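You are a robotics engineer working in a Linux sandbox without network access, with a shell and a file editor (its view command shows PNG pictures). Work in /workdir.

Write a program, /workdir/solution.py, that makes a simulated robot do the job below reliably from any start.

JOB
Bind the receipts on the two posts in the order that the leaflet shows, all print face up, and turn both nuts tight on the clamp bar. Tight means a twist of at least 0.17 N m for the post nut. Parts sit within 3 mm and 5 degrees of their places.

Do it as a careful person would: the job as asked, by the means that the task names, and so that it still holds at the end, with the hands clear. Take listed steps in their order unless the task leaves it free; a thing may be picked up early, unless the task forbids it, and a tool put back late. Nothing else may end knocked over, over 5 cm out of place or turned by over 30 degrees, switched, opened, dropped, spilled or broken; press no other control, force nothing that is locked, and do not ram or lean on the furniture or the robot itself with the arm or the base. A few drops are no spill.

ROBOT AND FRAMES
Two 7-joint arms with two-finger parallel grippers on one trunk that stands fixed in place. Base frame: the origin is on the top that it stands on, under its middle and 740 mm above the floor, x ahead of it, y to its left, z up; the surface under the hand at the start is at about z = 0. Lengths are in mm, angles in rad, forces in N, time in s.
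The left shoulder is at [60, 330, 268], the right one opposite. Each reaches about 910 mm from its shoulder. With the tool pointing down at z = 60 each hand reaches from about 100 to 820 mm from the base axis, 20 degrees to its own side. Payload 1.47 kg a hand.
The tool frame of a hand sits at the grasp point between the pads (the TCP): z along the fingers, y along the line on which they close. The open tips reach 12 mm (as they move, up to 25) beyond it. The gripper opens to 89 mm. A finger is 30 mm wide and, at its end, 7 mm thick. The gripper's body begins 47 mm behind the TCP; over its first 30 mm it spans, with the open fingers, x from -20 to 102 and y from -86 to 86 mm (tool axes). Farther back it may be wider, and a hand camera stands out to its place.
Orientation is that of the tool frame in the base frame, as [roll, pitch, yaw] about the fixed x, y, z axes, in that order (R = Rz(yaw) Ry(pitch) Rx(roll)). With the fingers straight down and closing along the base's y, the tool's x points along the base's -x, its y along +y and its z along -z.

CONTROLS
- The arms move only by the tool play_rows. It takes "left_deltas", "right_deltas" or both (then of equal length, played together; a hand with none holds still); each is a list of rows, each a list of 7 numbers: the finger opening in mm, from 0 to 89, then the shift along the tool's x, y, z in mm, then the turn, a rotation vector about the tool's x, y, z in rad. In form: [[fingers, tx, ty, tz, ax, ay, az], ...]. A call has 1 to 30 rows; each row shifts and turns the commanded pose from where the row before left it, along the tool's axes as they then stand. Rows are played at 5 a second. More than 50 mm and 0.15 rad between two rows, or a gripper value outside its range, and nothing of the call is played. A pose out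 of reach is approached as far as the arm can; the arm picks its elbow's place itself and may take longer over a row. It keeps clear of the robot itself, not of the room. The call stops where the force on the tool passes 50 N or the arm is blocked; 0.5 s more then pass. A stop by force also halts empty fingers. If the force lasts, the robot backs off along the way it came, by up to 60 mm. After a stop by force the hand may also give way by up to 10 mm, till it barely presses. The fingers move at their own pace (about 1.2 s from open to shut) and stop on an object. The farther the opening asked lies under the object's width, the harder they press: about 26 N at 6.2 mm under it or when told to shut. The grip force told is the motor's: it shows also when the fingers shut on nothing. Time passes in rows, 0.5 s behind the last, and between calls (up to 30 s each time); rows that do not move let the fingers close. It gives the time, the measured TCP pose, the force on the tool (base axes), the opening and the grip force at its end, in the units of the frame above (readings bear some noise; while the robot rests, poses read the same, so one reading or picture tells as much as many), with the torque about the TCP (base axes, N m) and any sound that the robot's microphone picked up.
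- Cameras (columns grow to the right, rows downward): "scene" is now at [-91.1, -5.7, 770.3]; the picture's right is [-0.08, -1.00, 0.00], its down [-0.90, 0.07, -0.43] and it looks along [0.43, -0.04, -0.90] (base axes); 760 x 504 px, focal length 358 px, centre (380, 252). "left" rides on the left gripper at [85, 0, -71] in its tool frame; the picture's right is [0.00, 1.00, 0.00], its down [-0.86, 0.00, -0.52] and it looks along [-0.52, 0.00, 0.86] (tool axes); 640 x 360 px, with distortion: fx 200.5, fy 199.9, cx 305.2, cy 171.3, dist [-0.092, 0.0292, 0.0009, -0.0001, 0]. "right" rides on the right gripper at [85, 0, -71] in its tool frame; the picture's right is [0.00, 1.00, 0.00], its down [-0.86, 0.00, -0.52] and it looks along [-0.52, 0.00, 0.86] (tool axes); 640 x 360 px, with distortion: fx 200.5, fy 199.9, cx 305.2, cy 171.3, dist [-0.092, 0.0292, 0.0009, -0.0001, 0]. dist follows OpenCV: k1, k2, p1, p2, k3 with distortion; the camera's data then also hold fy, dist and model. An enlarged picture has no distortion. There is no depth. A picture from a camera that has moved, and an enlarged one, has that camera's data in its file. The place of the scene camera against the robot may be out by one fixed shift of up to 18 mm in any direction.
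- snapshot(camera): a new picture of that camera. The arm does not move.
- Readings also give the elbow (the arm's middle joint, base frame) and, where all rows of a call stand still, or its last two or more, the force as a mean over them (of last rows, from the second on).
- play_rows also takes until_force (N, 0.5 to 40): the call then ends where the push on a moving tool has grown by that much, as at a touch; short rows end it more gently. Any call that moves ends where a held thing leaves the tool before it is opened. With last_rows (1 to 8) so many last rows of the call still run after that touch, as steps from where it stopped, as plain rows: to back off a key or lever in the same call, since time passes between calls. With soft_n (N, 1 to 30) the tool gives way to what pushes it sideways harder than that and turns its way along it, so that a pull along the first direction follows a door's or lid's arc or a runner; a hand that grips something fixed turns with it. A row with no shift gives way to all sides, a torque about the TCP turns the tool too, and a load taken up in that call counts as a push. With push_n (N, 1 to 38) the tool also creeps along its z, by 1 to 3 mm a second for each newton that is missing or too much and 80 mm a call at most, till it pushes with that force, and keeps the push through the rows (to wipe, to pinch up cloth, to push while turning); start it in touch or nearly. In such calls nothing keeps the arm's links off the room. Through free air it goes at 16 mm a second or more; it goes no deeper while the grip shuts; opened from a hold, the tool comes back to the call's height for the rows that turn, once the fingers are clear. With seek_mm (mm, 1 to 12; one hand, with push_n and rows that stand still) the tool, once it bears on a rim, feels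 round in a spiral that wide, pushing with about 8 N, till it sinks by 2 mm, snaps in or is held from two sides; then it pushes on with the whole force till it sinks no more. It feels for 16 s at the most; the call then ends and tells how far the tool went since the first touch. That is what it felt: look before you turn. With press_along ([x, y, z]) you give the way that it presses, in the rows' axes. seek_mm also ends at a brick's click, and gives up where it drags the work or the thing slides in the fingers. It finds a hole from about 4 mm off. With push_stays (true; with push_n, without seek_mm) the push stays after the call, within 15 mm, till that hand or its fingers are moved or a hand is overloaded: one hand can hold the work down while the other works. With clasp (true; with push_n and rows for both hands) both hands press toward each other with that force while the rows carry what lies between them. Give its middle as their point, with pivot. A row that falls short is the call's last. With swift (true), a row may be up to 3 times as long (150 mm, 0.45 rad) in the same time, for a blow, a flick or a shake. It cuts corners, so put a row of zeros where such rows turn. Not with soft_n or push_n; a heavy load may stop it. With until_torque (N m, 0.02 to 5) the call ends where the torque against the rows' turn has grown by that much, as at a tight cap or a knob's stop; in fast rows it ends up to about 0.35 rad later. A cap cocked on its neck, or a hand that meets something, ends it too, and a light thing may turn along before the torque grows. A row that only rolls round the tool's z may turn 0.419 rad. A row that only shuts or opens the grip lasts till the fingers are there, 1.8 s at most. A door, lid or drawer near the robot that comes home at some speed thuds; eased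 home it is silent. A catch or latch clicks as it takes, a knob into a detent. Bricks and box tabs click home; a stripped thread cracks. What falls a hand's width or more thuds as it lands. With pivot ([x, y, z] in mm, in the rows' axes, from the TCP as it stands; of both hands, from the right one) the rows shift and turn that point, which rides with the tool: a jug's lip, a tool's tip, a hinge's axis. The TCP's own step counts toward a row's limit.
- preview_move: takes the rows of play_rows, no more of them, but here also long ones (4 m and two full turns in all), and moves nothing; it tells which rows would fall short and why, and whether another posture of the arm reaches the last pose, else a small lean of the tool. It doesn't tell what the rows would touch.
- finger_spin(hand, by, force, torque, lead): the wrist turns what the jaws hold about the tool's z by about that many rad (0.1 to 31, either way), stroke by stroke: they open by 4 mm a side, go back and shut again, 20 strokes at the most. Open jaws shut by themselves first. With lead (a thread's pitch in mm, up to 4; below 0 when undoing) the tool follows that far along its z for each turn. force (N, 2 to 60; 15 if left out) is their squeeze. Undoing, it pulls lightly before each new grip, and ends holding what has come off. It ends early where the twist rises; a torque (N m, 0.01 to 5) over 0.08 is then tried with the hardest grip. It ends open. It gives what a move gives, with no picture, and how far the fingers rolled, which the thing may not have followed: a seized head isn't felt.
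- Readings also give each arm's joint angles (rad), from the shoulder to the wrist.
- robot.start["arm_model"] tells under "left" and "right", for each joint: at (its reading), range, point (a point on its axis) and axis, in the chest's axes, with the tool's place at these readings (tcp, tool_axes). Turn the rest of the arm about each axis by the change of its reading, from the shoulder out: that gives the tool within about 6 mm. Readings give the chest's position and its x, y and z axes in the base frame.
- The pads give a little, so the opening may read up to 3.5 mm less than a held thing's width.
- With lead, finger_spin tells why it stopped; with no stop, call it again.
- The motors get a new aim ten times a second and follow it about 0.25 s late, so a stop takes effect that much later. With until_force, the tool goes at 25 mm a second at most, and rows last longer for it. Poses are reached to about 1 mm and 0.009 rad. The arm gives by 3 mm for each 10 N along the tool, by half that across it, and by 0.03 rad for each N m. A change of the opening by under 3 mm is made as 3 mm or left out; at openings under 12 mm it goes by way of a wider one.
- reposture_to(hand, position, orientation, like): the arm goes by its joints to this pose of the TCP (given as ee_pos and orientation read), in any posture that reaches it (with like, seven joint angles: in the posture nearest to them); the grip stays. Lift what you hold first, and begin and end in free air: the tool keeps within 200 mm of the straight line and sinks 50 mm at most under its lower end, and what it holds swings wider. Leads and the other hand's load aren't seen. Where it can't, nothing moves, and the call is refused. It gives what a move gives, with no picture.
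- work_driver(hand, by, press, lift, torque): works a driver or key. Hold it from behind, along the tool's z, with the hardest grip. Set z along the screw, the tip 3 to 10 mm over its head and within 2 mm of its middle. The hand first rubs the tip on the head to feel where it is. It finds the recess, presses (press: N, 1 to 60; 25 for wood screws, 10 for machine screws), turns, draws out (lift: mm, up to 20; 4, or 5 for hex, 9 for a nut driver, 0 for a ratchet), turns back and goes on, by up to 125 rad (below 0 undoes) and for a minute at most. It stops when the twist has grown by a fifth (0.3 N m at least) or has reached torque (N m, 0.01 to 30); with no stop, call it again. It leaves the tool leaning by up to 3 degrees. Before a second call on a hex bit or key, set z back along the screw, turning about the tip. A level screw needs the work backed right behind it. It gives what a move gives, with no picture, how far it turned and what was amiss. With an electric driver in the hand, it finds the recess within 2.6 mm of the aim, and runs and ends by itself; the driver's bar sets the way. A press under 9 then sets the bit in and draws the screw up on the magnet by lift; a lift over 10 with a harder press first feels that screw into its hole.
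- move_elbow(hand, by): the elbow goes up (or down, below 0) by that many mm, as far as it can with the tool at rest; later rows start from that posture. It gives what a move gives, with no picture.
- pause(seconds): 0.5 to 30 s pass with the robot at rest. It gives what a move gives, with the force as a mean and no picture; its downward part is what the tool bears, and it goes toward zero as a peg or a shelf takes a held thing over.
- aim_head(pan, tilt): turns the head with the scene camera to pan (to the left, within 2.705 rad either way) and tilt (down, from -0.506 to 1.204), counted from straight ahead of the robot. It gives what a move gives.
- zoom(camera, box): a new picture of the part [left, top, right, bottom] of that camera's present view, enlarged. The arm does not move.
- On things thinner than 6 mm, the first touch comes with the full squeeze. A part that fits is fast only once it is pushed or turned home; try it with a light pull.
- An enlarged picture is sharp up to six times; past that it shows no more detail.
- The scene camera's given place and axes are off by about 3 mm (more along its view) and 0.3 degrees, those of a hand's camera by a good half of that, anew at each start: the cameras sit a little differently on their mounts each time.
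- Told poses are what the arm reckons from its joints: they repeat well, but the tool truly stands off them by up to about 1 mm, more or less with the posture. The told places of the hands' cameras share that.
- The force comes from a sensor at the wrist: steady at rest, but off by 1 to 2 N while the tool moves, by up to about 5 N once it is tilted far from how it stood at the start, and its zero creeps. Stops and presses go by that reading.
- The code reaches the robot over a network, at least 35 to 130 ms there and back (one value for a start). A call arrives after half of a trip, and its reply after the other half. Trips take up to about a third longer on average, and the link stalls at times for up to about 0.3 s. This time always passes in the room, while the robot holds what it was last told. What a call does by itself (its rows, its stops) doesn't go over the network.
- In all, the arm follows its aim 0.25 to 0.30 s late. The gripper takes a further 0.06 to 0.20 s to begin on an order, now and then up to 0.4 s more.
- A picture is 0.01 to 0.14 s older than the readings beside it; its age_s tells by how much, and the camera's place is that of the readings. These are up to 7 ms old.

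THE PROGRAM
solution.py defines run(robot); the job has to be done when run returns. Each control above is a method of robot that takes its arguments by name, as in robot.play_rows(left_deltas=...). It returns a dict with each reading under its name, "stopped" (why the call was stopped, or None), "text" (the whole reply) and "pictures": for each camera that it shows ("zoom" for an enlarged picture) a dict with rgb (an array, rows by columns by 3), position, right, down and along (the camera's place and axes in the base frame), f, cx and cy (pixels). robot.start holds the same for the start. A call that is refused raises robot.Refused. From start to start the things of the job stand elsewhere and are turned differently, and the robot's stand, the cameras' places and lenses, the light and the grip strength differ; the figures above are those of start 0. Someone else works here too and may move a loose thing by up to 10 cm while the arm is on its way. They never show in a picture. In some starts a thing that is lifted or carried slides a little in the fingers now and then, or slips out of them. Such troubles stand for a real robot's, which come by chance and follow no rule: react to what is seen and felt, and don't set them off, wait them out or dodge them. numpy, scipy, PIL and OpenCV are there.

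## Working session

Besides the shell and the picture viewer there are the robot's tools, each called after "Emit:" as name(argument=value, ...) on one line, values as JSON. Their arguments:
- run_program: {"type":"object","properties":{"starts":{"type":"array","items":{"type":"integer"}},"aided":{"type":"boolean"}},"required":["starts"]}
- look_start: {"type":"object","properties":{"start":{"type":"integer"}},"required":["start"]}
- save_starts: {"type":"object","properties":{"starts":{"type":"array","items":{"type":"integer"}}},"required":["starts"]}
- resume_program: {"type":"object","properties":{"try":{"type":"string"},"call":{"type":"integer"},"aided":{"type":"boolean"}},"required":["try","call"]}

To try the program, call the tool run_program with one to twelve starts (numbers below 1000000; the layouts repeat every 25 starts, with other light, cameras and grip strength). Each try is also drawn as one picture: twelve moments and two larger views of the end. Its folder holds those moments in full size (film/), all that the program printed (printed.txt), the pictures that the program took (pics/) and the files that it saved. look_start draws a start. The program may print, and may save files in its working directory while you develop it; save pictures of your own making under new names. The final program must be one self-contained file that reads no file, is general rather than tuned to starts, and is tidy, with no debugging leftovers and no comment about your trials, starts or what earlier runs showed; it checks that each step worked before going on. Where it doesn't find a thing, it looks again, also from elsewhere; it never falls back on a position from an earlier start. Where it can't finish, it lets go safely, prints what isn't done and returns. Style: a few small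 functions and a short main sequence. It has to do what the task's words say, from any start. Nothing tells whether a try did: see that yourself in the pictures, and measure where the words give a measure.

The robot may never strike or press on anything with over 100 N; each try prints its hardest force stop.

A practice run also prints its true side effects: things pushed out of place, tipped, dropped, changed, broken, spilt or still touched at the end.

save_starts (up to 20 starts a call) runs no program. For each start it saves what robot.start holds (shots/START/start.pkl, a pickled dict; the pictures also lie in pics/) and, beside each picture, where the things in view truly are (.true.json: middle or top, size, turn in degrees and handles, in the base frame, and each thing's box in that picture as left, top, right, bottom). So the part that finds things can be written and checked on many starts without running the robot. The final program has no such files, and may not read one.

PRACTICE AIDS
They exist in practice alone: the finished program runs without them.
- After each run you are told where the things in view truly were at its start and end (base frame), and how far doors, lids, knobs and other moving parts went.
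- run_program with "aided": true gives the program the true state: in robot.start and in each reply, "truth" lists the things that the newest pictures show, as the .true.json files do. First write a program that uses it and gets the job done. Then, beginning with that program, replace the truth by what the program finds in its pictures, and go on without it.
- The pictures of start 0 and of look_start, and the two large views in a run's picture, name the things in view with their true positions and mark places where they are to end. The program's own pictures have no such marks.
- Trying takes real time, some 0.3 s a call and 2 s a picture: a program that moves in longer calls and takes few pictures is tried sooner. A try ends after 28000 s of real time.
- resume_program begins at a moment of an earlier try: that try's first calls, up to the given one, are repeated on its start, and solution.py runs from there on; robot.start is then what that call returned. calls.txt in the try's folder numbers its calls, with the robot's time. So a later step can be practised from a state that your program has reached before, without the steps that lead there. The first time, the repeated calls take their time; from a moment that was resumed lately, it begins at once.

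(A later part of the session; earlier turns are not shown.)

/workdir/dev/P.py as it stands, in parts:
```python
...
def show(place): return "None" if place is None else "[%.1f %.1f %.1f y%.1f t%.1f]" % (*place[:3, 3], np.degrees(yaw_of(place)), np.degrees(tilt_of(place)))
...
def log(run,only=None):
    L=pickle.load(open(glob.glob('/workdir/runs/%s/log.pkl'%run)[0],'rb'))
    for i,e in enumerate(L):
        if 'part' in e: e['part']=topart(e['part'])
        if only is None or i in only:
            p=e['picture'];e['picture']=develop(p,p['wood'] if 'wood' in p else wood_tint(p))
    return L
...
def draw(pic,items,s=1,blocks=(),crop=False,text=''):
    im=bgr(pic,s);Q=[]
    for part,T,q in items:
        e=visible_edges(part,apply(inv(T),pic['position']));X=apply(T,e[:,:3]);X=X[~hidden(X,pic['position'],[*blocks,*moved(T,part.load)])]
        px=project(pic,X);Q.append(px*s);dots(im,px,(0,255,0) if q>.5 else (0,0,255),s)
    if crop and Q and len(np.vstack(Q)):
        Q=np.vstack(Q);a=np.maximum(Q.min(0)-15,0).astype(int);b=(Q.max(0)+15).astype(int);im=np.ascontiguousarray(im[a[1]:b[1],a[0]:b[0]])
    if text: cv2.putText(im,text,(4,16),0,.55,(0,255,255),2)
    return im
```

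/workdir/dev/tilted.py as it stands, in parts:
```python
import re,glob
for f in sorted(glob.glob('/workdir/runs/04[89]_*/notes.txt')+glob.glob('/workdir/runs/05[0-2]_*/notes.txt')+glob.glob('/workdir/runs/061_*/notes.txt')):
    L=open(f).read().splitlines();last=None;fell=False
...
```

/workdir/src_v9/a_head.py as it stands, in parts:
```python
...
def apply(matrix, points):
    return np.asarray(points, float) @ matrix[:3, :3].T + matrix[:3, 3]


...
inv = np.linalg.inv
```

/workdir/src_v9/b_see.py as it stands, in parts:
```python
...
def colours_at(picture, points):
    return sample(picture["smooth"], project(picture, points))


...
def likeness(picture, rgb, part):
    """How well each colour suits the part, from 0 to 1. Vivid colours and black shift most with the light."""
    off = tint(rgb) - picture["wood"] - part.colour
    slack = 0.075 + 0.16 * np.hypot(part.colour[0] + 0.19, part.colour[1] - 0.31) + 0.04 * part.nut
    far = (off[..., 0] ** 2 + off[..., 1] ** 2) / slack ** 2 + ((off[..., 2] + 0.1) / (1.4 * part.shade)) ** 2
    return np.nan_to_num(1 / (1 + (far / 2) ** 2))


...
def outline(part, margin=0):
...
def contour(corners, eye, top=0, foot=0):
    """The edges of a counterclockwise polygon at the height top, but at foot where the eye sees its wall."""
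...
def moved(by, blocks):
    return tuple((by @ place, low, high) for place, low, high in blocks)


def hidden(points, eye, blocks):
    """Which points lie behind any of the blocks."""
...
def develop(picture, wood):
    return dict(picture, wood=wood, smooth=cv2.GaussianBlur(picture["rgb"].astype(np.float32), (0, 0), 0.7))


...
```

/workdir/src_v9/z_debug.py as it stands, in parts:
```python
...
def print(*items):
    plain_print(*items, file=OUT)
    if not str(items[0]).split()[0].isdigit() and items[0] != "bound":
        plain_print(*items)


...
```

View /workdir/view/a.png

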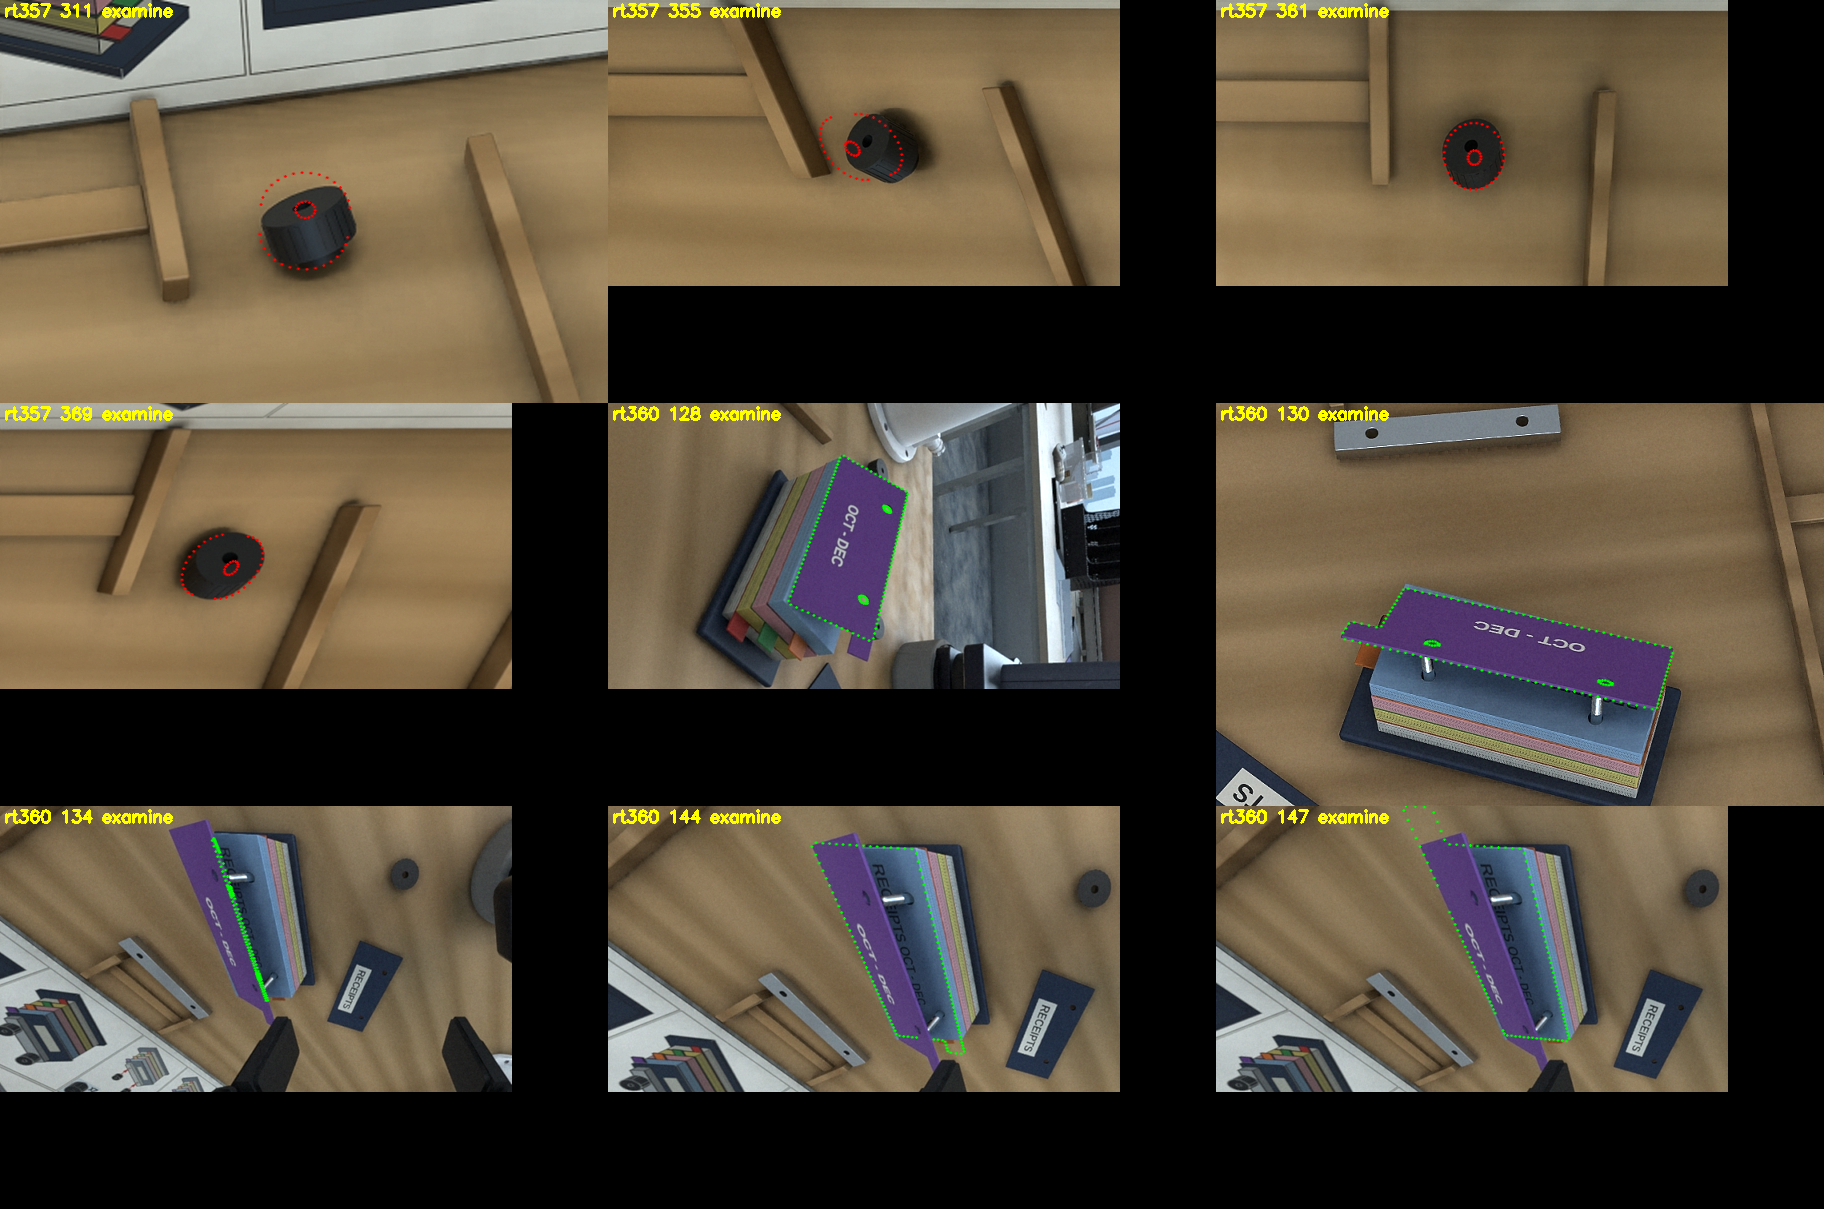

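```bash
cd /workdir; grep -h -B1 "on posts" runs/05[12]_*/notes.txt runs/06[13]_*/notes.txt | grep -v "^--" | paste - - | awk '{ $1="";$2=""; print }' | sed 's/\[\] [0-9]* *[0-9]* #[0-9]*//' | sort | cut -c1-170 | awk '!/nut|clamp/' ; cat dev/x0.py dev/x40.py; cat dev/ed.py
```

```text
  examine blue wad flat 0.92 [291.0 27.9 61.4 y99.8 t1.5]  on posts blue wad [0.4 0.0 0.1 y0.1 t1.5]
  examine blue wad flat 0.92 [302.6 -24.3 60.1 y93.8 t1.3]  on posts blue wad [-0.4 -0.8 -1.4 y-0.1 t1.3]
  examine blue wad flat 0.92 [303.6 24.2 61.5 y83.2 t1.0]  on posts blue wad [-0.1 0.2 -0.4 y0.0 t1.0]
  examine blue wad flat 0.99 [325.0 -11.7 61.5 y-87.6 t0.0]  on posts blue wad [-0.3 0.4 0.0 y0.1 t0.0]
  examine blue wad flat 0.99 [328.4 -267.8 61.0 y1.0 t0.1]  on posts blue wad [0.8 0.1 -1.5 y-0.1 t0.1]
  examine blue wad flat 1.00 [236.0 -19.8 61.6 y40.0 t0.0]  on posts blue wad [-0.1 0.7 -0.7 y0.1 t0.0]
  examine blue wad flat 1.00 [271.1 -57.0 61.4 y-63.7 t0.1]  on posts blue wad [0.3 0.0 0.0 y0.2 t0.1]
  examine blue wad flat 1.00 [294.7 -49.9 61.3 y-91.0 t0.2]  on posts blue wad [-0.1 0.7 -0.4 y0.0 t0.1]
  examine blue wad flat 1.00 [304.5 -147.3 61.5 y-81.6 t0.1]  on posts blue wad [0.8 1.0 -0.7 y-0.1 t0.1]
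  examine blue wad flat 1.00 [307.6 35.7 61.2 y83.9 t0.1]  on posts blue wad [-0.8 0.2 -0.4 y-0.7 t0.1]
  examine blue wad flat 1.00 [329.8 -269.2 61.6 y-179.2 t0.1]  on posts blue wad [0.6 -0.3 -0.3 y179.9 t0.1]
  examine blue wad flat 1.00 [339.8 11.6 60.5 y-3.6 t0.1]  on posts blue wad [-0.5 0.8 -1.7 y-0.1 t0.1]
  examine blue wad flat 1.00 [351.4 -115.8 61.2 y-84.6 t0.1]  on posts blue wad [0.3 0.6 -1.2 y-0.2 t0.1]
  examine cover flat 0.88 [293.9 -50.0 66.4 y-91.5 t1.1]  on posts cover [-0.3 -0.2 0.3 y-0.4 t1.1]
  examine cover flat 0.90 [270.6 -56.2 65.9 y-64.0 t1.0]  on posts cover [-0.4 0.2 -0.4 y-0.2 t1.0]
  examine cover flat 0.97 [234.4 -19.9 65.9 y39.7 t0.1]  on posts cover [-0.5 0.5 -1.1 y-0.2 t0.1]
  examine cover flat 0.99 [290.6 27.5 66.2 y99.7 t0.1]  on posts cover [0.6 -0.0 -0.5 y0.0 t0.0]
  examine cover flat 0.99 [302.2 -24.5 65.5 y-86.3 t0.2]  on posts cover [0.5 0.2 -0.7 y179.7 t0.2]
  examine cover flat 0.99 [302.4 -25.6 66.1 y-85.7 t0.1]  on posts cover [-0.6 0.4 0.4 y-179.6 t0.1]
  examine cover flat 0.99 [302.8 -24.1 65.5 y-86.2 t0.1]  on posts cover [0.6 0.3 -0.3 y179.8 t0.1]
  examine cover flat 0.99 [329.3 -267.6 66.0 y1.0 t0.1]  on posts cover [0.5 -0.1 -1.3 y0.1 t0.1]
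  examine cover flat 1.00 [235.8 -20.8 65.5 y-140.9 t0.0]  on posts cover [-0.4 -0.3 -1.7 y179.7 t0.0]
  examine cover flat 1.00 [302.2 -25.0 65.7 y94.3 t0.1]  on posts cover [-0.6 0.2 -0.3 y0.4 t0.0]
  examine cover flat 1.00 [304.6 -147.5 66.1 y-81.8 t0.1]  on posts cover [0.7 0.4 -0.5 y-0.2 t0.1]
  examine cover flat 1.00 [304.6 24.7 65.9 y83.0 t0.1]  on posts cover [0.5 -0.1 -0.4 y-0.1 t0.1]
  examine cover flat 1.00 [306.9 39.1 66.0 y84.3 t0.1]  on posts cover [0.9 -0.3 -0.2 y-0.1 t0.1]
  examine cover flat 1.00 [324.8 -12.0 65.3 y-87.7 t0.1]  on posts cover [0.1 0.1 -0.4 y0.1 t0.1]
  examine cover flat 1.00 [339.7 11.3 65.5 y-3.8 t0.1]  on posts cover [-0.2 0.2 -1.2 y-0.2 t0.1]
  examine cover flat 1.00 [350.9 -115.2 65.8 y-84.3 t0.1]  on posts cover [-0.4 0.3 -0.9 y0.1 t0.1]
  examine green divider flat 0.84 [361.9 -81.2 28.4 y-61.3 t8.1]  on posts green divider [60.3 68.5 -6.6 y2.8 t8.1]
  examine green divider flat 0.96 [272.0 -57.2 35.9 y-63.6 t0.1]  on posts green divider [0.5 0.6 -0.6 y0.2 t0.1]
  examine green divider flat 0.96 [327.2 -267.2 35.5 y0.7 t0.0]  on posts green divider [-0.3 0.1 -2.0 y0.2 t0.0]
  examine green divider flat 0.96 [339.6 11.7 35.2 y-3.9 t0.0]  on posts green divider [-0.7 -0.6 -1.0 y-0.4 t0.0]
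  examine green divider flat 0.99 [237.2 -20.5 35.6 y39.8 t0.0]  on posts green divider [0.1 -0.7 -1.3 y-0.0 t0.0]
  examine green divider flat 0.99 [294.2 -51.1 35.7 y-91.1 t0.0]  on posts green divider [0.1 -0.2 -0.9 y0.1 t0.0]
  examine green divider flat 1.00 [296.2 27.4 34.9 y100.9 t0.1]  on posts green divider [0.4 -0.2 -1.1 y-0.0 t0.1]
  examine green divider flat 1.00 [302.8 -24.4 35.7 y93.9 t0.0]  on posts green divider [0.2 -0.4 -1.1 y-0.1 t0.0]
  examine green divider flat 1.00 [304.2 -146.9 35.0 y-81.7 t0.1]  on posts green divider [0.3 0.8 -1.7 y-0.2 t0.1]
  examine green divider flat 1.00 [304.8 24.6 34.9 y83.0 t0.1]  on posts green divider [0.4 -0.8 -1.3 y-0.1 t0.1]
  examine green divider flat 1.00 [306.4 37.7 36.9 y84.1 t0.0]  on posts green divider [-0.4 1.2 0.6 y-0.9 t0.0]
  examine green divider flat 1.00 [324.3 -11.9 35.0 y-87.7 t0.1]  on posts green divider [-0.4 -0.1 -1.8 y0.0 t0.1]
  examine green divider flat 1.00 [351.4 -115.4 35.5 y-84.3 t0.1]  on posts green divider [-0.0 0.4 -0.7 y0.2 t0.1]
  examine green divider flat 1.00 [369.3 126.8 33.9 y1.7 t0.1]  on posts green divider [0.6 0.2 -3.3 y0.1 t0.1]
  examine orange divider flat 0.91 [328.5 -266.1 49.5 y0.5 t1.6]  on posts orange divider [0.5 -0.0 -1.6 y0.1 t1.6]
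  examine orange divider flat 0.92 [235.1 -15.9 49.5 y38.0 t1.4]  on posts orange divider [0.1 1.1 -1.0 y0.1 t1.4]
  examine orange divider flat 0.92 [236.6 -19.9 48.7 y40.4 t1.1]  on posts orange divider [0.5 -0.6 -1.3 y-0.7 t1.1]
  examine orange divider flat 0.92 [302.3 -24.0 48.5 y93.9 t0.8]  on posts orange divider [0.4 -0.1 -0.6 y0.0 t0.7]
  examine orange divider flat 0.92 [303.5 -148.0 49.0 y-81.3 t1.7]  on posts orange divider [-0.1 1.8 -0.5 y0.2 t1.7]
  examine orange divider flat 0.92 [305.5 38.9 49.3 y84.0 t1.0]  on posts orange divider [0.6 -0.1 -0.4 y0.0 t1.0]
  examine orange divider flat 0.93 [270.0 -55.9 49.4 y-63.8 t0.1]  on posts orange divider [-0.9 -0.4 -0.2 y0.1 t0.1]
  examine orange divider flat 0.93 [294.5 -49.2 48.9 y-91.2 t0.1]  on posts orange divider [-0.8 0.6 -0.6 y-0.1 t0.1]
  examine orange divider flat 0.96 [339.6 12.0 49.0 y-3.9 t0.1]  on posts orange divider [-0.5 0.3 -0.7 y-0.4 t0.1]
  examine orange divider flat 0.97 [328.8 -268.0 49.3 y0.5 t0.1]  on posts orange divider [-0.3 -0.7 -1.8 y-0.3 t0.1]
  examine orange divider flat 0.99 [351.2 -115.8 49.2 y-84.0 t0.1]  on posts orange divider [0.1 0.7 -1.3 y0.4 t0.1]
  examine orange divider flat 1.00 [290.5 27.2 49.1 y99.4 t0.0]  on posts orange divider [0.3 0.0 -1.0 y-0.2 t0.0]
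  examine orange divider flat 1.00 [303.7 25.0 49.5 y83.3 t0.1]  on posts orange divider [0.6 0.5 -0.8 y0.1 t0.1]
  examine orange divider flat 1.00 [325.8 -11.4 49.6 y-87.9 t0.0]  on posts orange divider [-0.7 0.2 0.3 y-0.2 t0.0]
  examine pink wad flat 0.92 [291.0 27.8 48.2 y99.5 t1.2]  on posts pink wad [-0.2 0.2 0.2 y-0.1 t1.2]
  examine pink wad flat 0.92 [303.3 25.0 48.1 y83.3 t1.0]  on posts pink wad [0.5 0.3 -1.1 y0.2 t1.1]
  examine pink wad flat 0.92 [305.6 37.1 48.5 y84.1 t1.6]  on posts pink wad [-0.1 0.8 0.2 y0.8 t1.6]
  examine pink wad flat 0.92 [329.4 -267.6 48.4 y0.6 t1.2]  on posts pink wad [0.3 -0.1 -0.0 y-0.1 t1.2]
  examine pink wad flat 0.94 [235.6 -20.8 47.9 y-140.8 t0.1]  on posts pink wad [-1.1 0.4 0.1 y179.9 t0.1]
  examine pink wad flat 0.99 [235.0 -20.3 47.1 y39.9 t0.0]  on posts pink wad [-0.9 0.3 -1.9 y-0.0 t0.1]
  examine pink wad flat 1.00 [269.9 -56.4 48.1 y-63.6 t0.1]  on posts pink wad [-0.5 -0.7 -0.3 y0.2 t0.1]
  examine pink wad flat 1.00 [290.3 26.9 47.6 y-80.4 t0.1]  on posts pink wad [-0.2 0.9 -0.4 y-180.0 t0.1]
  examine pink wad flat 1.00 [295.1 -49.8 47.7 y-91.1 t0.1]  on posts pink wad [-0.2 0.7 -0.2 y-0.0 t0.1]
  examine pink wad flat 1.00 [302.4 -24.8 46.5 y93.9 t0.1]  on posts pink wad [-0.6 -0.4 -1.9 y0.0 t0.1]
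  examine pink wad flat 1.00 [303.3 -147.1 47.9 y-81.5 t0.0]  on posts pink wad [0.3 -0.2 -1.5 y0.0 t0.1]
  examine pink wad flat 1.00 [325.0 -12.7 47.5 y-87.8 t0.1]  on posts pink wad [0.6 -0.2 -0.7 y-0.1 t0.1]
  examine pink wad flat 1.00 [340.9 11.9 46.9 y-3.8 t0.1]  on posts pink wad [0.7 0.2 -1.3 y-0.3 t0.1]
  examine pink wad flat 1.00 [351.4 -116.3 48.0 y-83.8 t0.1]  on posts pink wad [0.9 0.6 -0.9 y0.6 t0.1]
  examine purple divider flat 0.51 [251.0 -53.0 65.8 y-100.8 t0.0]  on posts purple divider [-17.3 -22.6 1.3 y6.8 t0.0]
  examine purple divider flat 0.70 [249.9 -59.8 66.3 y-116.9 t6.8]  on posts purple divider [0.2 1.8 2.2 y-3.0 t6.9]
  examine purple divider flat 0.75 [254.6 -61.6 57.5 y-116.6 t4.9]  on posts purple divider [0.6 -3.2 -6.6 y-2.4 t4.9]
  examine purple divider flat 0.75 [336.2 11.3 58.9 y-80.3 t0.1]  on posts purple divider [-22.9 -38.4 -5.4 y0.2 t0.0]
  examine purple divider flat 0.83 [189.7 -12.7 68.1 y-33.2 t4.9]  on posts purple divider [0.7 0.9 4.6 y0.7 t4.9]
  examine purple divider flat 0.84 [276.2 -121.9 61.6 y-151.7 t7.6]  on posts purple divider [-81.3 -56.0 -2.7 y-47.8 t7.6]
  examine purple divider flat 0.85 [345.4 -122.3 59.8 y-104.5 t13.1]  on posts purple divider [73.4 52.5 -3.9 y-13.3 t13.1]
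  examine purple divider flat 0.86 [191.1 -11.1 66.4 y-34.4 t5.1]  on posts purple divider [0.7 2.0 3.3 y-0.4 t5.1]
  examine purple divider flat 0.86 [320.3 58.2 68.0 y0.4 t4.4]  on posts purple divider [-0.2 0.6 4.2 y0.1 t4.4]
  examine purple divider flat 0.86 [320.7 58.4 63.0 y-0.2 t2.0]  on posts purple divider [0.4 0.0 -0.8 y0.2 t2.0]
  examine purple divider flat 0.87 [303.1 -139.0 67.9 y-89.5 t3.9]  on posts purple divider [-0.4 0.5 4.5 y-0.3 t3.9]
  examine purple divider flat 0.88 [304.0 -140.4 68.8 y-90.3 t3.8]  on posts purple divider [-0.3 -0.8 5.4 y-1.6 t3.8]
  examine purple divider flat 0.91 [190.6 -11.3 67.2 y-33.9 t5.1]  on posts purple divider [0.4 1.7 3.7 y-0.3 t5.0]
  examine purple divider flat 0.91 [327.7 -267.5 68.3 y0.7 t4.0]  on posts purple divider [-0.2 0.9 4.5 y-0.3 t4.0]
  examine purple divider flat 0.92 [303.9 -147.1 62.1 y-81.6 t0.0]  on posts purple divider [0.1 0.8 -1.1 y-0.2 t0.1]
  examine purple divider flat 0.92 [320.7 59.2 68.3 y0.9 t4.6]  on posts purple divider [-0.1 1.0 4.6 y0.1 t4.6]
  examine purple divider flat 0.92 [325.1 -12.0 62.7 y-88.3 t0.1]  on posts purple divider [-0.0 0.4 -1.2 y-0.5 t0.1]
  examine purple divider flat 0.92 [328.2 -267.2 67.7 y1.1 t4.3]  on posts purple divider [-0.0 1.4 3.4 y0.1 t4.4]
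  examine purple divider flat 0.92 [328.9 -265.8 62.7 y-0.0 t1.9]  on posts purple divider [0.8 0.2 -0.8 y-0.3 t1.9]
  examine purple divider flat 0.96 [340.0 11.6 62.6 y-3.9 t0.1]  on posts purple divider [-0.1 0.1 -0.8 y-0.4 t0.1]
  examine purple divider flat 0.98 [306.8 38.3 64.2 y84.3 t0.1]  on posts purple divider [0.1 1.8 0.9 y-1.1 t0.1]
  examine purple divider flat 1.00 [235.5 -19.9 63.1 y39.9 t0.1]  on posts purple divider [-0.5 0.4 -1.0 y-0.1 t0.1]
  examine purple divider flat 1.00 [271.4 -57.4 63.8 y-63.5 t0.1]  on posts purple divider [0.3 0.1 0.1 y0.3 t0.0]
  examine purple divider flat 1.00 [290.9 27.0 62.3 y99.6 t0.2]  on posts purple divider [-0.2 0.0 -0.8 y-0.1 t0.1]
  examine purple divider flat 1.00 [293.2 -50.5 63.4 y-91.3 t0.1]  on posts purple divider [-0.5 -0.8 -0.0 y-0.1 t0.1]
  examine purple divider flat 1.00 [302.8 -25.1 63.7 y94.0 t0.1]  on posts purple divider [-0.8 0.1 0.1 y0.1 t0.1]
  examine purple divider flat 1.00 [304.0 24.9 63.1 y82.7 t0.0]  on posts purple divider [0.5 0.0 -0.1 y-0.4 t0.0]
  examine purple divider flat 1.00 [328.1 -267.0 63.2 y1.1 t0.1]  on posts purple divider [-1.0 0.5 -1.4 y-0.2 t0.1]
  examine purple divider flat 1.00 [350.9 -115.6 63.2 y-84.3 t0.1]  on posts purple divider [0.0 -0.3 -0.4 y0.2 t0.1]
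  examine red divider flat 0.88 [269.8 -57.3 24.5 y-63.6 t1.7]  on posts red divider [-0.5 -1.6 1.4 y0.1 t1.7]
  examine red divider flat 0.92 [295.8 27.6 22.9 y100.5 t1.1]  on posts red divider [0.0 0.4 0.2 y-0.2 t1.1]
  examine red divider flat 0.92 [304.1 24.3 21.2 y83.3 t0.0]  on posts red divider [0.0 -0.4 -1.7 y0.2 t0.0]
  examine red divider flat 0.93 [235.0 -17.8 21.6 y38.6 t0.1]  on posts red divider [-0.7 0.6 -1.8 y-0.9 t0.0]
  examine red divider flat 0.95 [345.2 142.2 2.0 y109.5 t0.0]  on posts red divider [103.0 -68.9 -20.5 y8.8 t0.0]
  examine red divider flat 0.97 [293.0 -52.6 22.4 y-92.4 t0.1]  on posts red divider [0.3 -0.0 -0.7 y-0.9 t0.1]
  examine red divider flat 0.99 [340.9 8.1 21.1 y0.2 t0.1]  on posts red divider [-0.4 0.8 -1.4 y0.2 t0.1]
  examine red divider flat 1.00 [302.2 -24.4 22.5 y93.9 t0.1]  on posts red divider [0.3 1.0 -0.1 y0.1 t0.1]
  examine red divider flat 1.00 [302.8 -147.7 21.4 y-81.5 t0.1]  on posts red divider [0.6 -0.4 -1.7 y-0.0 t0.1]
  examine red divider flat 1.00 [306.5 36.9 22.2 y83.6 t0.1]  on posts red divider [-0.4 1.6 -0.2 y-1.3 t0.1]
  examine red divider flat 1.00 [324.5 -11.6 22.3 y-88.1 t0.1]  on posts red divider [-0.2 -0.5 -0.5 y-0.3 t0.1]
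  examine red divider flat 1.00 [327.1 -266.7 21.9 y0.5 t0.1]  on posts red divider [-0.5 0.4 -2.0 y0.0 t0.1]
  examine red divider flat 1.00 [350.4 -114.9 22.6 y-84.0 t0.0]  on posts red divider [-0.6 -0.5 -0.6 y0.4 t0.0]
  examine red divider flat 1.00 [369.5 128.0 21.1 y1.8 t0.1]  on posts red divider [0.8 1.1 -3.0 y0.2 t0.1]
  examine white wad flat 0.82 [312.1 -80.0 6.4 y-89.5 t0.1]  on posts white wad [-7.3 -8.1 -15.4 y-0.0 t0.0]
  examine white wad flat 0.85 [324.1 -269.5 10.9 y0.1 t0.1]  on posts white wad [-4.6 -3.4 -11.4 y-0.1 t0.0]
  examine white wad flat 0.90 [284.4 26.8 3.9 y-79.1 t0.0]  on posts white wad [1.2 8.7 -17.7 y179.6 t0.0]
  examine white wad flat 0.92 [253.9 -120.4 20.1 y-0.3 t1.3]  on posts white wad [-1.0 1.5 -0.6 y-0.0 t1.3]
  examine white wad flat 0.92 [292.9 -148.4 2.6 y-82.0 t0.0]  on posts white wad [-1.3 -8.9 -18.2 y-0.4 t0.0]
  examine white wad flat 1.00 [234.6 -17.4 19.5 y37.6 t0.0]  on posts white wad [-0.7 -0.6 -3.1 y-0.3 t0.0]
  examine white wad flat 1.00 [270.5 -57.8 21.0 y-63.6 t0.1]  on posts white wad [0.7 -1.0 0.0 y0.3 t0.0]
  examine white wad flat 1.00 [293.2 -51.5 20.9 y-91.2 t0.1]  on posts white wad [-0.1 0.4 0.0 y-0.0 t0.0]
  examine white wad flat 1.00 [295.9 27.4 21.2 y100.8 t0.1]  on posts white wad [0.2 0.4 -0.1 y0.0 t0.1]
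  examine white wad flat 1.00 [303.2 -24.5 19.6 y93.8 t0.1]  on posts white wad [-0.5 -0.7 -1.3 y-0.0 t0.0]
  examine white wad flat 1.00 [303.4 -147.8 20.4 y-81.8 t0.1]  on posts white wad [0.4 0.0 -1.1 y-0.3 t0.1]
  examine white wad flat 1.00 [304.6 24.6 20.4 y83.2 t0.0]  on posts white wad [0.5 -0.4 -1.4 y0.0 t0.1]
  examine white wad flat 1.00 [305.7 37.4 20.7 y84.1 t0.1]  on posts white wad [0.4 0.1 -0.9 y0.0 t0.1]
  examine white wad flat 1.00 [324.7 -12.3 21.2 y-87.8 t0.0]  on posts white wad [0.0 -0.9 0.4 y0.2 t0.0]
  examine white wad flat 1.00 [329.7 -267.4 21.1 y0.6 t0.0]  on posts white wad [0.1 -0.2 -0.5 y0.2 t0.1]
  examine white wad flat 1.00 [341.4 6.8 20.0 y-0.3 t0.1]  on posts white wad [0.1 0.4 -0.8 y-0.0 t0.1]
  examine white wad flat 1.00 [350.8 -115.6 21.4 y-84.6 t0.1]  on posts white wad [-0.3 0.2 -1.2 y-0.1 t0.1]
  examine yellow wad flat 0.92 [296.5 26.9 34.9 y100.5 t1.8]  on posts yellow wad [-0.9 -0.6 0.1 y-0.4 t1.8]
  examine yellow wad flat 0.92 [304.0 -147.4 34.4 y-81.8 t1.6]  on posts yellow wad [-0.8 1.9 -0.2 y-0.2 t1.6]
  examine yellow wad flat 0.92 [304.4 25.1 34.1 y83.3 t1.8]  on posts yellow wad [0.6 -0.5 -0.2 y0.1 t1.8]
  examine yellow wad flat 0.92 [324.2 -12.5 35.9 y-87.9 t1.9]  on posts yellow wad [0.1 -1.6 0.6 y-0.2 t1.9]
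  examine yellow wad flat 0.92 [329.6 -266.5 35.0 y-0.2 t0.0]  on posts yellow wad [0.2 0.2 -0.4 y-0.8 t0.0]
  examine yellow wad flat 0.92 [339.1 12.2 33.7 y-2.6 t1.6]  on posts yellow wad [-0.6 -0.3 -0.1 y1.1 t1.6]
  examine yellow wad flat 0.93 [233.4 -19.0 35.4 y38.1 t0.1]  on posts yellow wad [-0.8 2.7 0.5 y-0.1 t0.0]
  examine yellow wad flat 0.98 [294.0 -49.6 34.2 y-90.5 t0.2]  on posts yellow wad [-0.7 -0.1 -0.4 y0.5 t0.1]
  examine yellow wad flat 1.00 [270.9 -56.3 33.9 y-63.8 t0.1]  on posts yellow wad [-0.4 0.1 -0.8 y0.1 t0.1]
  examine yellow wad flat 1.00 [303.2 -24.6 33.9 y93.9 t0.1]  on posts yellow wad [0.3 -0.4 -0.4 y0.0 t0.0]
  examine yellow wad flat 1.00 [306.9 37.0 33.9 y84.2 t0.0]  on posts yellow wad [-0.1 -0.1 -1.0 y0.9 t0.1]
  examine yellow wad flat 1.00 [351.2 -116.3 34.4 y-84.3 t0.1]  on posts yellow wad [0.6 0.2 -0.4 y0.2 t0.1]
def restore(robot, binder, count, eyes, parked):
    job = Job.__new__(Job)
    robot.start = dict(robot.start, pictures={n: robot.snapshot(camera=n)["pictures"][n] for n in ("left", "right")})
    job.robot = robot
    job.arms = [Arm(robot, "right"), Arm(robot, "left")]
    job.head, job.stack, job.binder = Head(robot), [], binder
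    job.held, job.tried, job.setbacks, job.chance = None, [], 0, np.random.default_rng(0)
    for arm, eye, p in zip(job.arms, eyes, parked):
        arm.eye, arm.parked, arm.wood = np.array(eye), p, np.array([0.18, -0.31, 4.45]) if p else arm.wood
        arm.opening = 89 if arm.width > 85 else arm.width - 7
    for part in LEAFLET_ORDER[:count]:
        job.stack.append((part, job.seat(part)))
    for post in range(count - 10):
        job.stack.append((NUT, job.seat(NUT, post)))
    return job


def say(arm, reply):
    arm.read(reply)
    note(arm.tool, "w", arm.width, "G", reply[arm.name + "_grasp_force"], "F", reply[arm.name + "_ft_force"], "T", reply[arm.name + "_wrist_torque"], "wr", arm.wrist, "|", (reply["stopped"] or "")[:60], "|",
         [l[:70] for l in reply["text"].splitlines() if not l.startswith(("left_", "right_", "time", "chest", "head", "left joints", "right joints", "stopped"))])
    return reply


def rollx(arm, by, pace=0.4, still=2, **limits):
    count = int(abs(by) / pace) + 1
    rows = [[arm.opening, 0, 0, 0, 0, 0, by / count]] * count + arm.rest(still)
    arm.aim = arm.aim @ pose(turn=(0, 0, by))
    reply = say(arm, arm.robot.play_rows(**{arm.name + "_deltas": rows}, **limits))
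    if reply["stopped"] or "push_n" in limits:
        arm.aim = arm.tool
    return reply
CASES = {
    503: ((293.6, 33.5, 99.4), 7, [(83.63, 0.51, -70.98), (85.08, 1.0, -70.73)], (True, True), 1, 1),
    530: ((333.9, -266.7, 0.3), 9, [(86.71, -0.68, -72.23), (83.87, 0.59, -69.28)], (True, True), 0, 1),
    722: ((351.3, -122.4, -84.4), 10, [(85.58, 1.39, -71.39), (82.69, 0.28, -68.85)], (False, True), 1, 2),
    1117: ((364.4, 34.5, -5.3), 12, [(85.61, -0.32, -71.31), (85.77, 0.29, -70.97)], (False, True), 0, 0),
}


def run(robot):
    key = min(CASES, key=lambda t: abs(t - robot.start["time"]))
    (x, y, yaw), count, eyes, parked, first, parts = CASES[key]
    job = restore(robot, level(x, y, 9, np.radians(yaw)), count, eyes, parked)
    job.troubles, job.room = (Setback, robot.Refused), None
    for part in (*LEAFLET_ORDER, NUT, NUT)[count:count + parts]:
        seat = job.seat(part, max(0, len(job.stack) - 10))
        job.tried = []
        for job.setbacks in range(first, 8):
            try:
                if job.setbacks > first:
                    find_binder(job)
                bind(job, part, seat)
                break
            except job.troubles as setback:
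                print("Setback:", setback)
                recover(job)
        first = 0
    if len(job.stack) == 12:
        tighten_both(job)
    recover(job)
    print("stack", len(job.stack))
def sub(f,a,b,n=1):
    f='/workdir/src/'+{'a':'a_head.py','b':'b_see.py','c':'c_move.py','d':'d_job.py','z':'z_debug.py'}[f]
    s=open(f).read(); assert s.count(a)>=1,(f,a); assert n==0 or s.count(a)==n,(f,a,s.count(a)); open(f,'w').write(s.replace(a,b))
def func(f,name,new):
    """replaces a top-level function (or, with leading spaces in name, a method)"""
    import re
    p='/workdir/src/'+{'a':'a_head.py','b':'b_see.py','c':'c_move.py','d':'d_job.py','z':'z_debug.py'}[f]
    s=open(p).read();ind=name[:len(name)-len(name.lstrip())];name=name.strip()
    m=re.search(r'^%sdef %s\(.*\n(?:(?:%s[ ]+.*)?\n)*'%(ind,name,ind),s,re.M);assert m,name
    old=m.group(0);tail=old[len(old.rstrip('\n')):]
    open(p,'w').write(s[:m.start()]+(new.strip('\n')+tail if new else '')+s[m.end():])
```

```bash
cd /workdir; cat > dev/t70.py <<'E'
from P import *
import os
R=[]
for d in sorted(glob.glob('/workdir/runs/063_*'))+sorted(glob.glob('/workdir/runs/061_*')):
    r=os.path.basename(d)
    if not os.path.exists(d+'/log.pkl'): continue
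    L=log(r,[])
    for i,e in enumerate(L):
        if e['tag']=='examine' and e.get('found') is not None and e['part'].sheet:
            pic=develop(e['picture'],e['picture']['wood']);part=e['part'];place=e['found'];blocks=[*e['blocks'],*moved(place,part.load)]
            corners = outline(replace(part, tab=None), -3)
            pts = apply(place, contour(corners, np.zeros(3))[:, :3]);pts=pts[~hidden(pts,pic['position'],blocks)]
            c=colours_at(pic,pts[None]);ok=~np.isnan(c[0,:,0]);l=likeness(pic,c,part)[0]
            eye=apply(inv(place),pic['position'])
            R.append((l.mean(),l[ok].mean(),(l[ok]>0.2).mean(),eye[2]/np.linalg.norm(eye),r,i,part.name,part.lie,show(place),len(part.load)))
print(len(R))
for x in sorted(R,key=lambda x:x[2])[:45]: print('%.2f %.2f %.2f cos %.2f'%x[:4],*x[4:])
print()
for x in sorted(R,key=lambda x:x[3])[:22]: print('%.2f %.2f %.2f cos %.2f'%x[:4],*x[4:])
E
time python dev/t70.py
```

```text
1595
0.29 0.29 0.29 cos 0.77 063_start357 236 purple divider flat [250.9 -52.9 65.8 y-100.7 t0.0] 2
0.29 0.29 0.30 cos 0.77 063_start357 239 purple divider flat [251.0 -53.0 65.8 y-100.8 t0.0] 2
0.33 0.33 0.34 cos 0.85 063_start374 13 white wad flat [324.2 -269.8 11.2 y0.2 t0.0] 2
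0.32 0.32 0.34 cos 0.85 063_start374 16 white wad flat [324.1 -269.5 10.9 y0.1 t0.1] 2
0.37 0.37 0.40 cos 0.85 063_start350 16 white wad flat [312.1 -80.0 6.4 y-89.5 t0.1] 2
0.37 0.37 0.41 cos 0.86 061_start311 202 cover flat [287.0 -87.1 68.4 y87.2 t0.0] 4
0.34 0.41 0.42 cos 0.74 061_start322 123 purple divider flat [336.2 11.3 58.9 y-80.3 t0.1] 2
0.40 0.40 0.43 cos 0.85 063_start350 13 white wad flat [312.6 -80.4 6.4 y90.5 t0.0] 2
0.44 0.44 0.44 cos 0.88 063_start354 29 red divider flat [270.3 -88.9 22.5 y86.9 t0.0] 2
0.36 0.44 0.45 cos 0.74 061_start322 120 purple divider flat [331.1 6.3 64.4 y99.5 t0.1] 2
0.45 0.45 0.46 cos 0.89 063_start360 141 blue wad flat [254.1 -49.1 53.8 y65.2 t1.6] 2
0.47 0.47 0.47 cos 0.74 063_start360 147 purple divider flat [249.9 -59.8 66.3 y-116.9 t6.8] 2
0.47 0.47 0.48 cos 0.82 063_start360 123 purple divider flat [254.6 -61.6 57.5 y-116.6 t4.9] 2
0.46 0.46 0.48 cos 0.78 063_start360 118 blue wad flat [251.9 -60.6 61.4 y-114.3 t0.0] 2
0.48 0.48 0.48 cos 0.82 063_start360 120 purple divider flat [254.4 -61.5 57.7 y-116.7 t5.0] 2
0.48 0.48 0.49 cos 0.88 063_start360 117 blue wad flat [252.2 -49.4 57.5 y-114.7 t2.7] 2
0.48 0.48 0.49 cos 0.73 063_start360 144 purple divider flat [249.6 -59.5 67.0 y63.0 t7.2] 2
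0.44 0.44 0.49 cos 0.99 063_start357 243 purple divider flat [268.0 -17.4 56.0 y78.6 t28.9] 0
0.51 0.51 0.51 cos 0.87 063_start360 152 purple divider flat [247.9 -56.9 66.2 y63.4 t6.8] 2
0.53 0.53 0.54 cos 0.78 061_start324 212 cover flat [328.2 -265.2 69.5 y-179.7 t0.0] 3
0.54 0.54 0.54 cos 0.78 061_start324 230 cover flat [328.0 -265.3 68.6 y-179.1 t0.0] 4
0.43 0.53 0.57 cos 0.87 063_start355 84 orange divider face down [212.5 -329.0 0.9 y-94.8 t0.0] 0
0.56 0.56 0.58 cos 0.83 063_start360 142 blue wad flat [245.8 -58.1 62.1 y-115.1 t0.0] 2
0.43 0.43 0.62 cos 0.73 061_start301 235 cover flat [523.9 -215.9 64.1 y90.6 t0.0] 3
0.44 0.44 0.63 cos 0.73 061_start301 299 cover flat [522.9 -215.1 65.1 y90.5 t0.1] 3
0.57 0.57 0.63 cos 0.86 063_start357 171 purple divider flat [45.3 58.1 74.8 y95.0 t18.8] 0
0.63 0.63 0.65 cos 0.89 063_start353 91 orange divider flat [182.8 -295.5 -0.0 y-77.1 t0.0] 0
0.63 0.63 0.65 cos 0.89 063_start353 102 orange divider flat [182.7 -295.4 0.3 y-77.1 t0.0] 0
0.63 0.63 0.65 cos 0.89 063_start353 107 orange divider flat [182.6 -295.3 0.8 y-77.2 t0.0] 0
0.63 0.63 0.65 cos 0.89 063_start353 108 orange divider flat [182.6 -295.3 0.8 y-77.1 t0.0] 0
0.63 0.63 0.65 cos 0.89 063_start353 109 orange divider flat [182.5 -295.3 0.9 y-77.1 t0.0] 0
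0.59 0.59 0.65 cos 0.90 063_start357 157 purple divider flat [52.1 63.9 39.1 y95.3 t13.1] 0
0.62 0.62 0.66 cos 0.85 063_start357 160 purple divider face down [56.0 93.7 23.3 y-84.2 t43.7] 0
0.59 0.59 0.66 cos 0.90 063_start357 183 purple divider flat [52.0 63.8 39.5 y95.3 t13.2] 0
0.65 0.65 0.68 cos 0.65 063_start357 158 purple divider face down [85.3 66.5 56.2 y-84.2 t24.5] 0
0.57 0.57 0.70 cos 0.74 063_start357 388 cover flat [471.9 -189.8 65.9 y83.8 t8.5] 4
0.58 0.58 0.70 cos 0.74 063_start357 389 cover flat [472.0 -189.8 65.7 y83.8 t8.5] 4
0.57 0.57 0.70 cos 0.74 063_start357 447 cover flat [471.9 -189.8 65.9 y83.8 t8.5] 4
0.58 0.58 0.70 cos 0.74 063_start357 448 cover flat [472.0 -189.8 65.7 y83.8 t8.5] 4
0.58 0.58 0.70 cos 0.74 063_start357 560 cover flat [471.9 -189.8 65.8 y83.8 t8.5] 4
0.58 0.58 0.70 cos 0.74 063_start357 561 cover flat [472.0 -189.8 65.7 y83.8 t8.6] 4
0.57 0.57 0.70 cos 0.74 063_start357 622 cover flat [471.9 -189.8 65.9 y83.8 t8.5] 4
0.58 0.58 0.70 cos 0.74 063_start357 623 cover flat [472.0 -189.8 65.7 y83.8 t8.6] 4
0.58 0.58 0.70 cos 0.74 063_start357 792 cover flat [471.9 -189.8 65.8 y83.8 t8.5] 4
0.58 0.58 0.70 cos 0.74 063_start357 793 cover flat [472.0 -189.8 65.7 y83.8 t8.6] 4

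1.00 1.00 1.00 cos -0.00 063_start360 132 purple divider face down [269.6 -32.7 26.3 y68.6 t65.3] 0
0.95 0.95 0.95 cos -0.00 063_start360 133 purple divider face down [268.1 -55.0 10.6 y-116.1 t65.3] 0
0.99 0.99 1.00 cos 0.01 063_start360 126 purple divider face down [258.3 -63.2 54.3 y-104.3 t56.0] 0
1.00 1.00 1.00 cos 0.01 063_start360 134 purple divider face down [262.9 -60.6 47.6 y60.2 t56.6] 0
1.00 1.00 1.00 cos 0.01 063_start360 137 purple divider face down [266.7 -62.0 42.9 y-120.7 t56.3] 0
1.00 1.00 1.00 cos 0.50 063_start360 130 purple divider flat [255.9 -51.9 71.1 y67.4 t34.2] 0
1.00 1.00 1.00 cos 0.50 063_start360 125 purple divider flat [255.9 -51.9 71.1 y67.5 t34.2] 0
1.00 1.00 1.00 cos 0.50 063_start360 131 purple divider flat [256.0 -51.9 70.9 y67.5 t34.2] 0
0.75 0.75 0.76 cos 0.50 063_start357 261 purple divider flat [334.9 -43.5 60.6 y78.8 t7.1] 2
1.00 1.00 1.00 cos 0.53 063_start357 251 purple divider flat [309.4 -24.7 2.7 y78.9 t12.7] 0
1.00 1.00 1.00 cos 0.53 063_start357 250 purple divider flat [309.3 -24.4 2.2 y78.8 t12.7] 0
1.00 1.00 1.00 cos 0.53 063_start357 253 purple divider flat [309.7 -25.2 3.0 y79.0 t12.6] 0
0.99 0.99 1.00 cos 0.57 063_start368 6 cover flat [492.5 -328.5 4.3 y95.5 t15.1] 0
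0.71 0.97 0.97 cos 0.63 061_start319 58 green divider flat [360.6 -82.4 30.5 y-61.4 t8.5] 2
0.78 0.82 0.85 cos 0.64 061_start322 147 purple divider flat [335.4 116.1 49.4 y112.0 t0.1] 2
0.71 0.97 0.97 cos 0.64 061_start319 61 green divider flat [361.9 -81.2 28.4 y-61.3 t8.1] 2
0.65 0.65 0.68 cos 0.65 063_start357 158 purple divider face down [85.3 66.5 56.2 y-84.2 t24.5] 0
0.74 0.74 0.79 cos 0.67 061_start322 158 purple divider flat [383.3 145.6 41.5 y111.9 t61.7] 0
0.86 0.86 1.00 cos 0.67 061_start312 114 orange divider flat [88.4 -515.6 9.9 y-110.6 t0.1] 0
0.85 0.85 1.00 cos 0.67 061_start312 113 orange divider flat [88.4 -515.6 9.8 y-110.7 t0.1] 0
0.87 0.87 1.00 cos 0.67 061_start312 112 orange divider flat [88.6 -515.6 10.0 y-110.7 t0.1] 0
0.89 0.89 1.00 cos 0.67 061_start312 111 orange divider flat [88.6 -515.7 9.8 y-110.7 t0.1] 0
real	0m8.003s
user	0m4.771s
sys	0m2.677s
```

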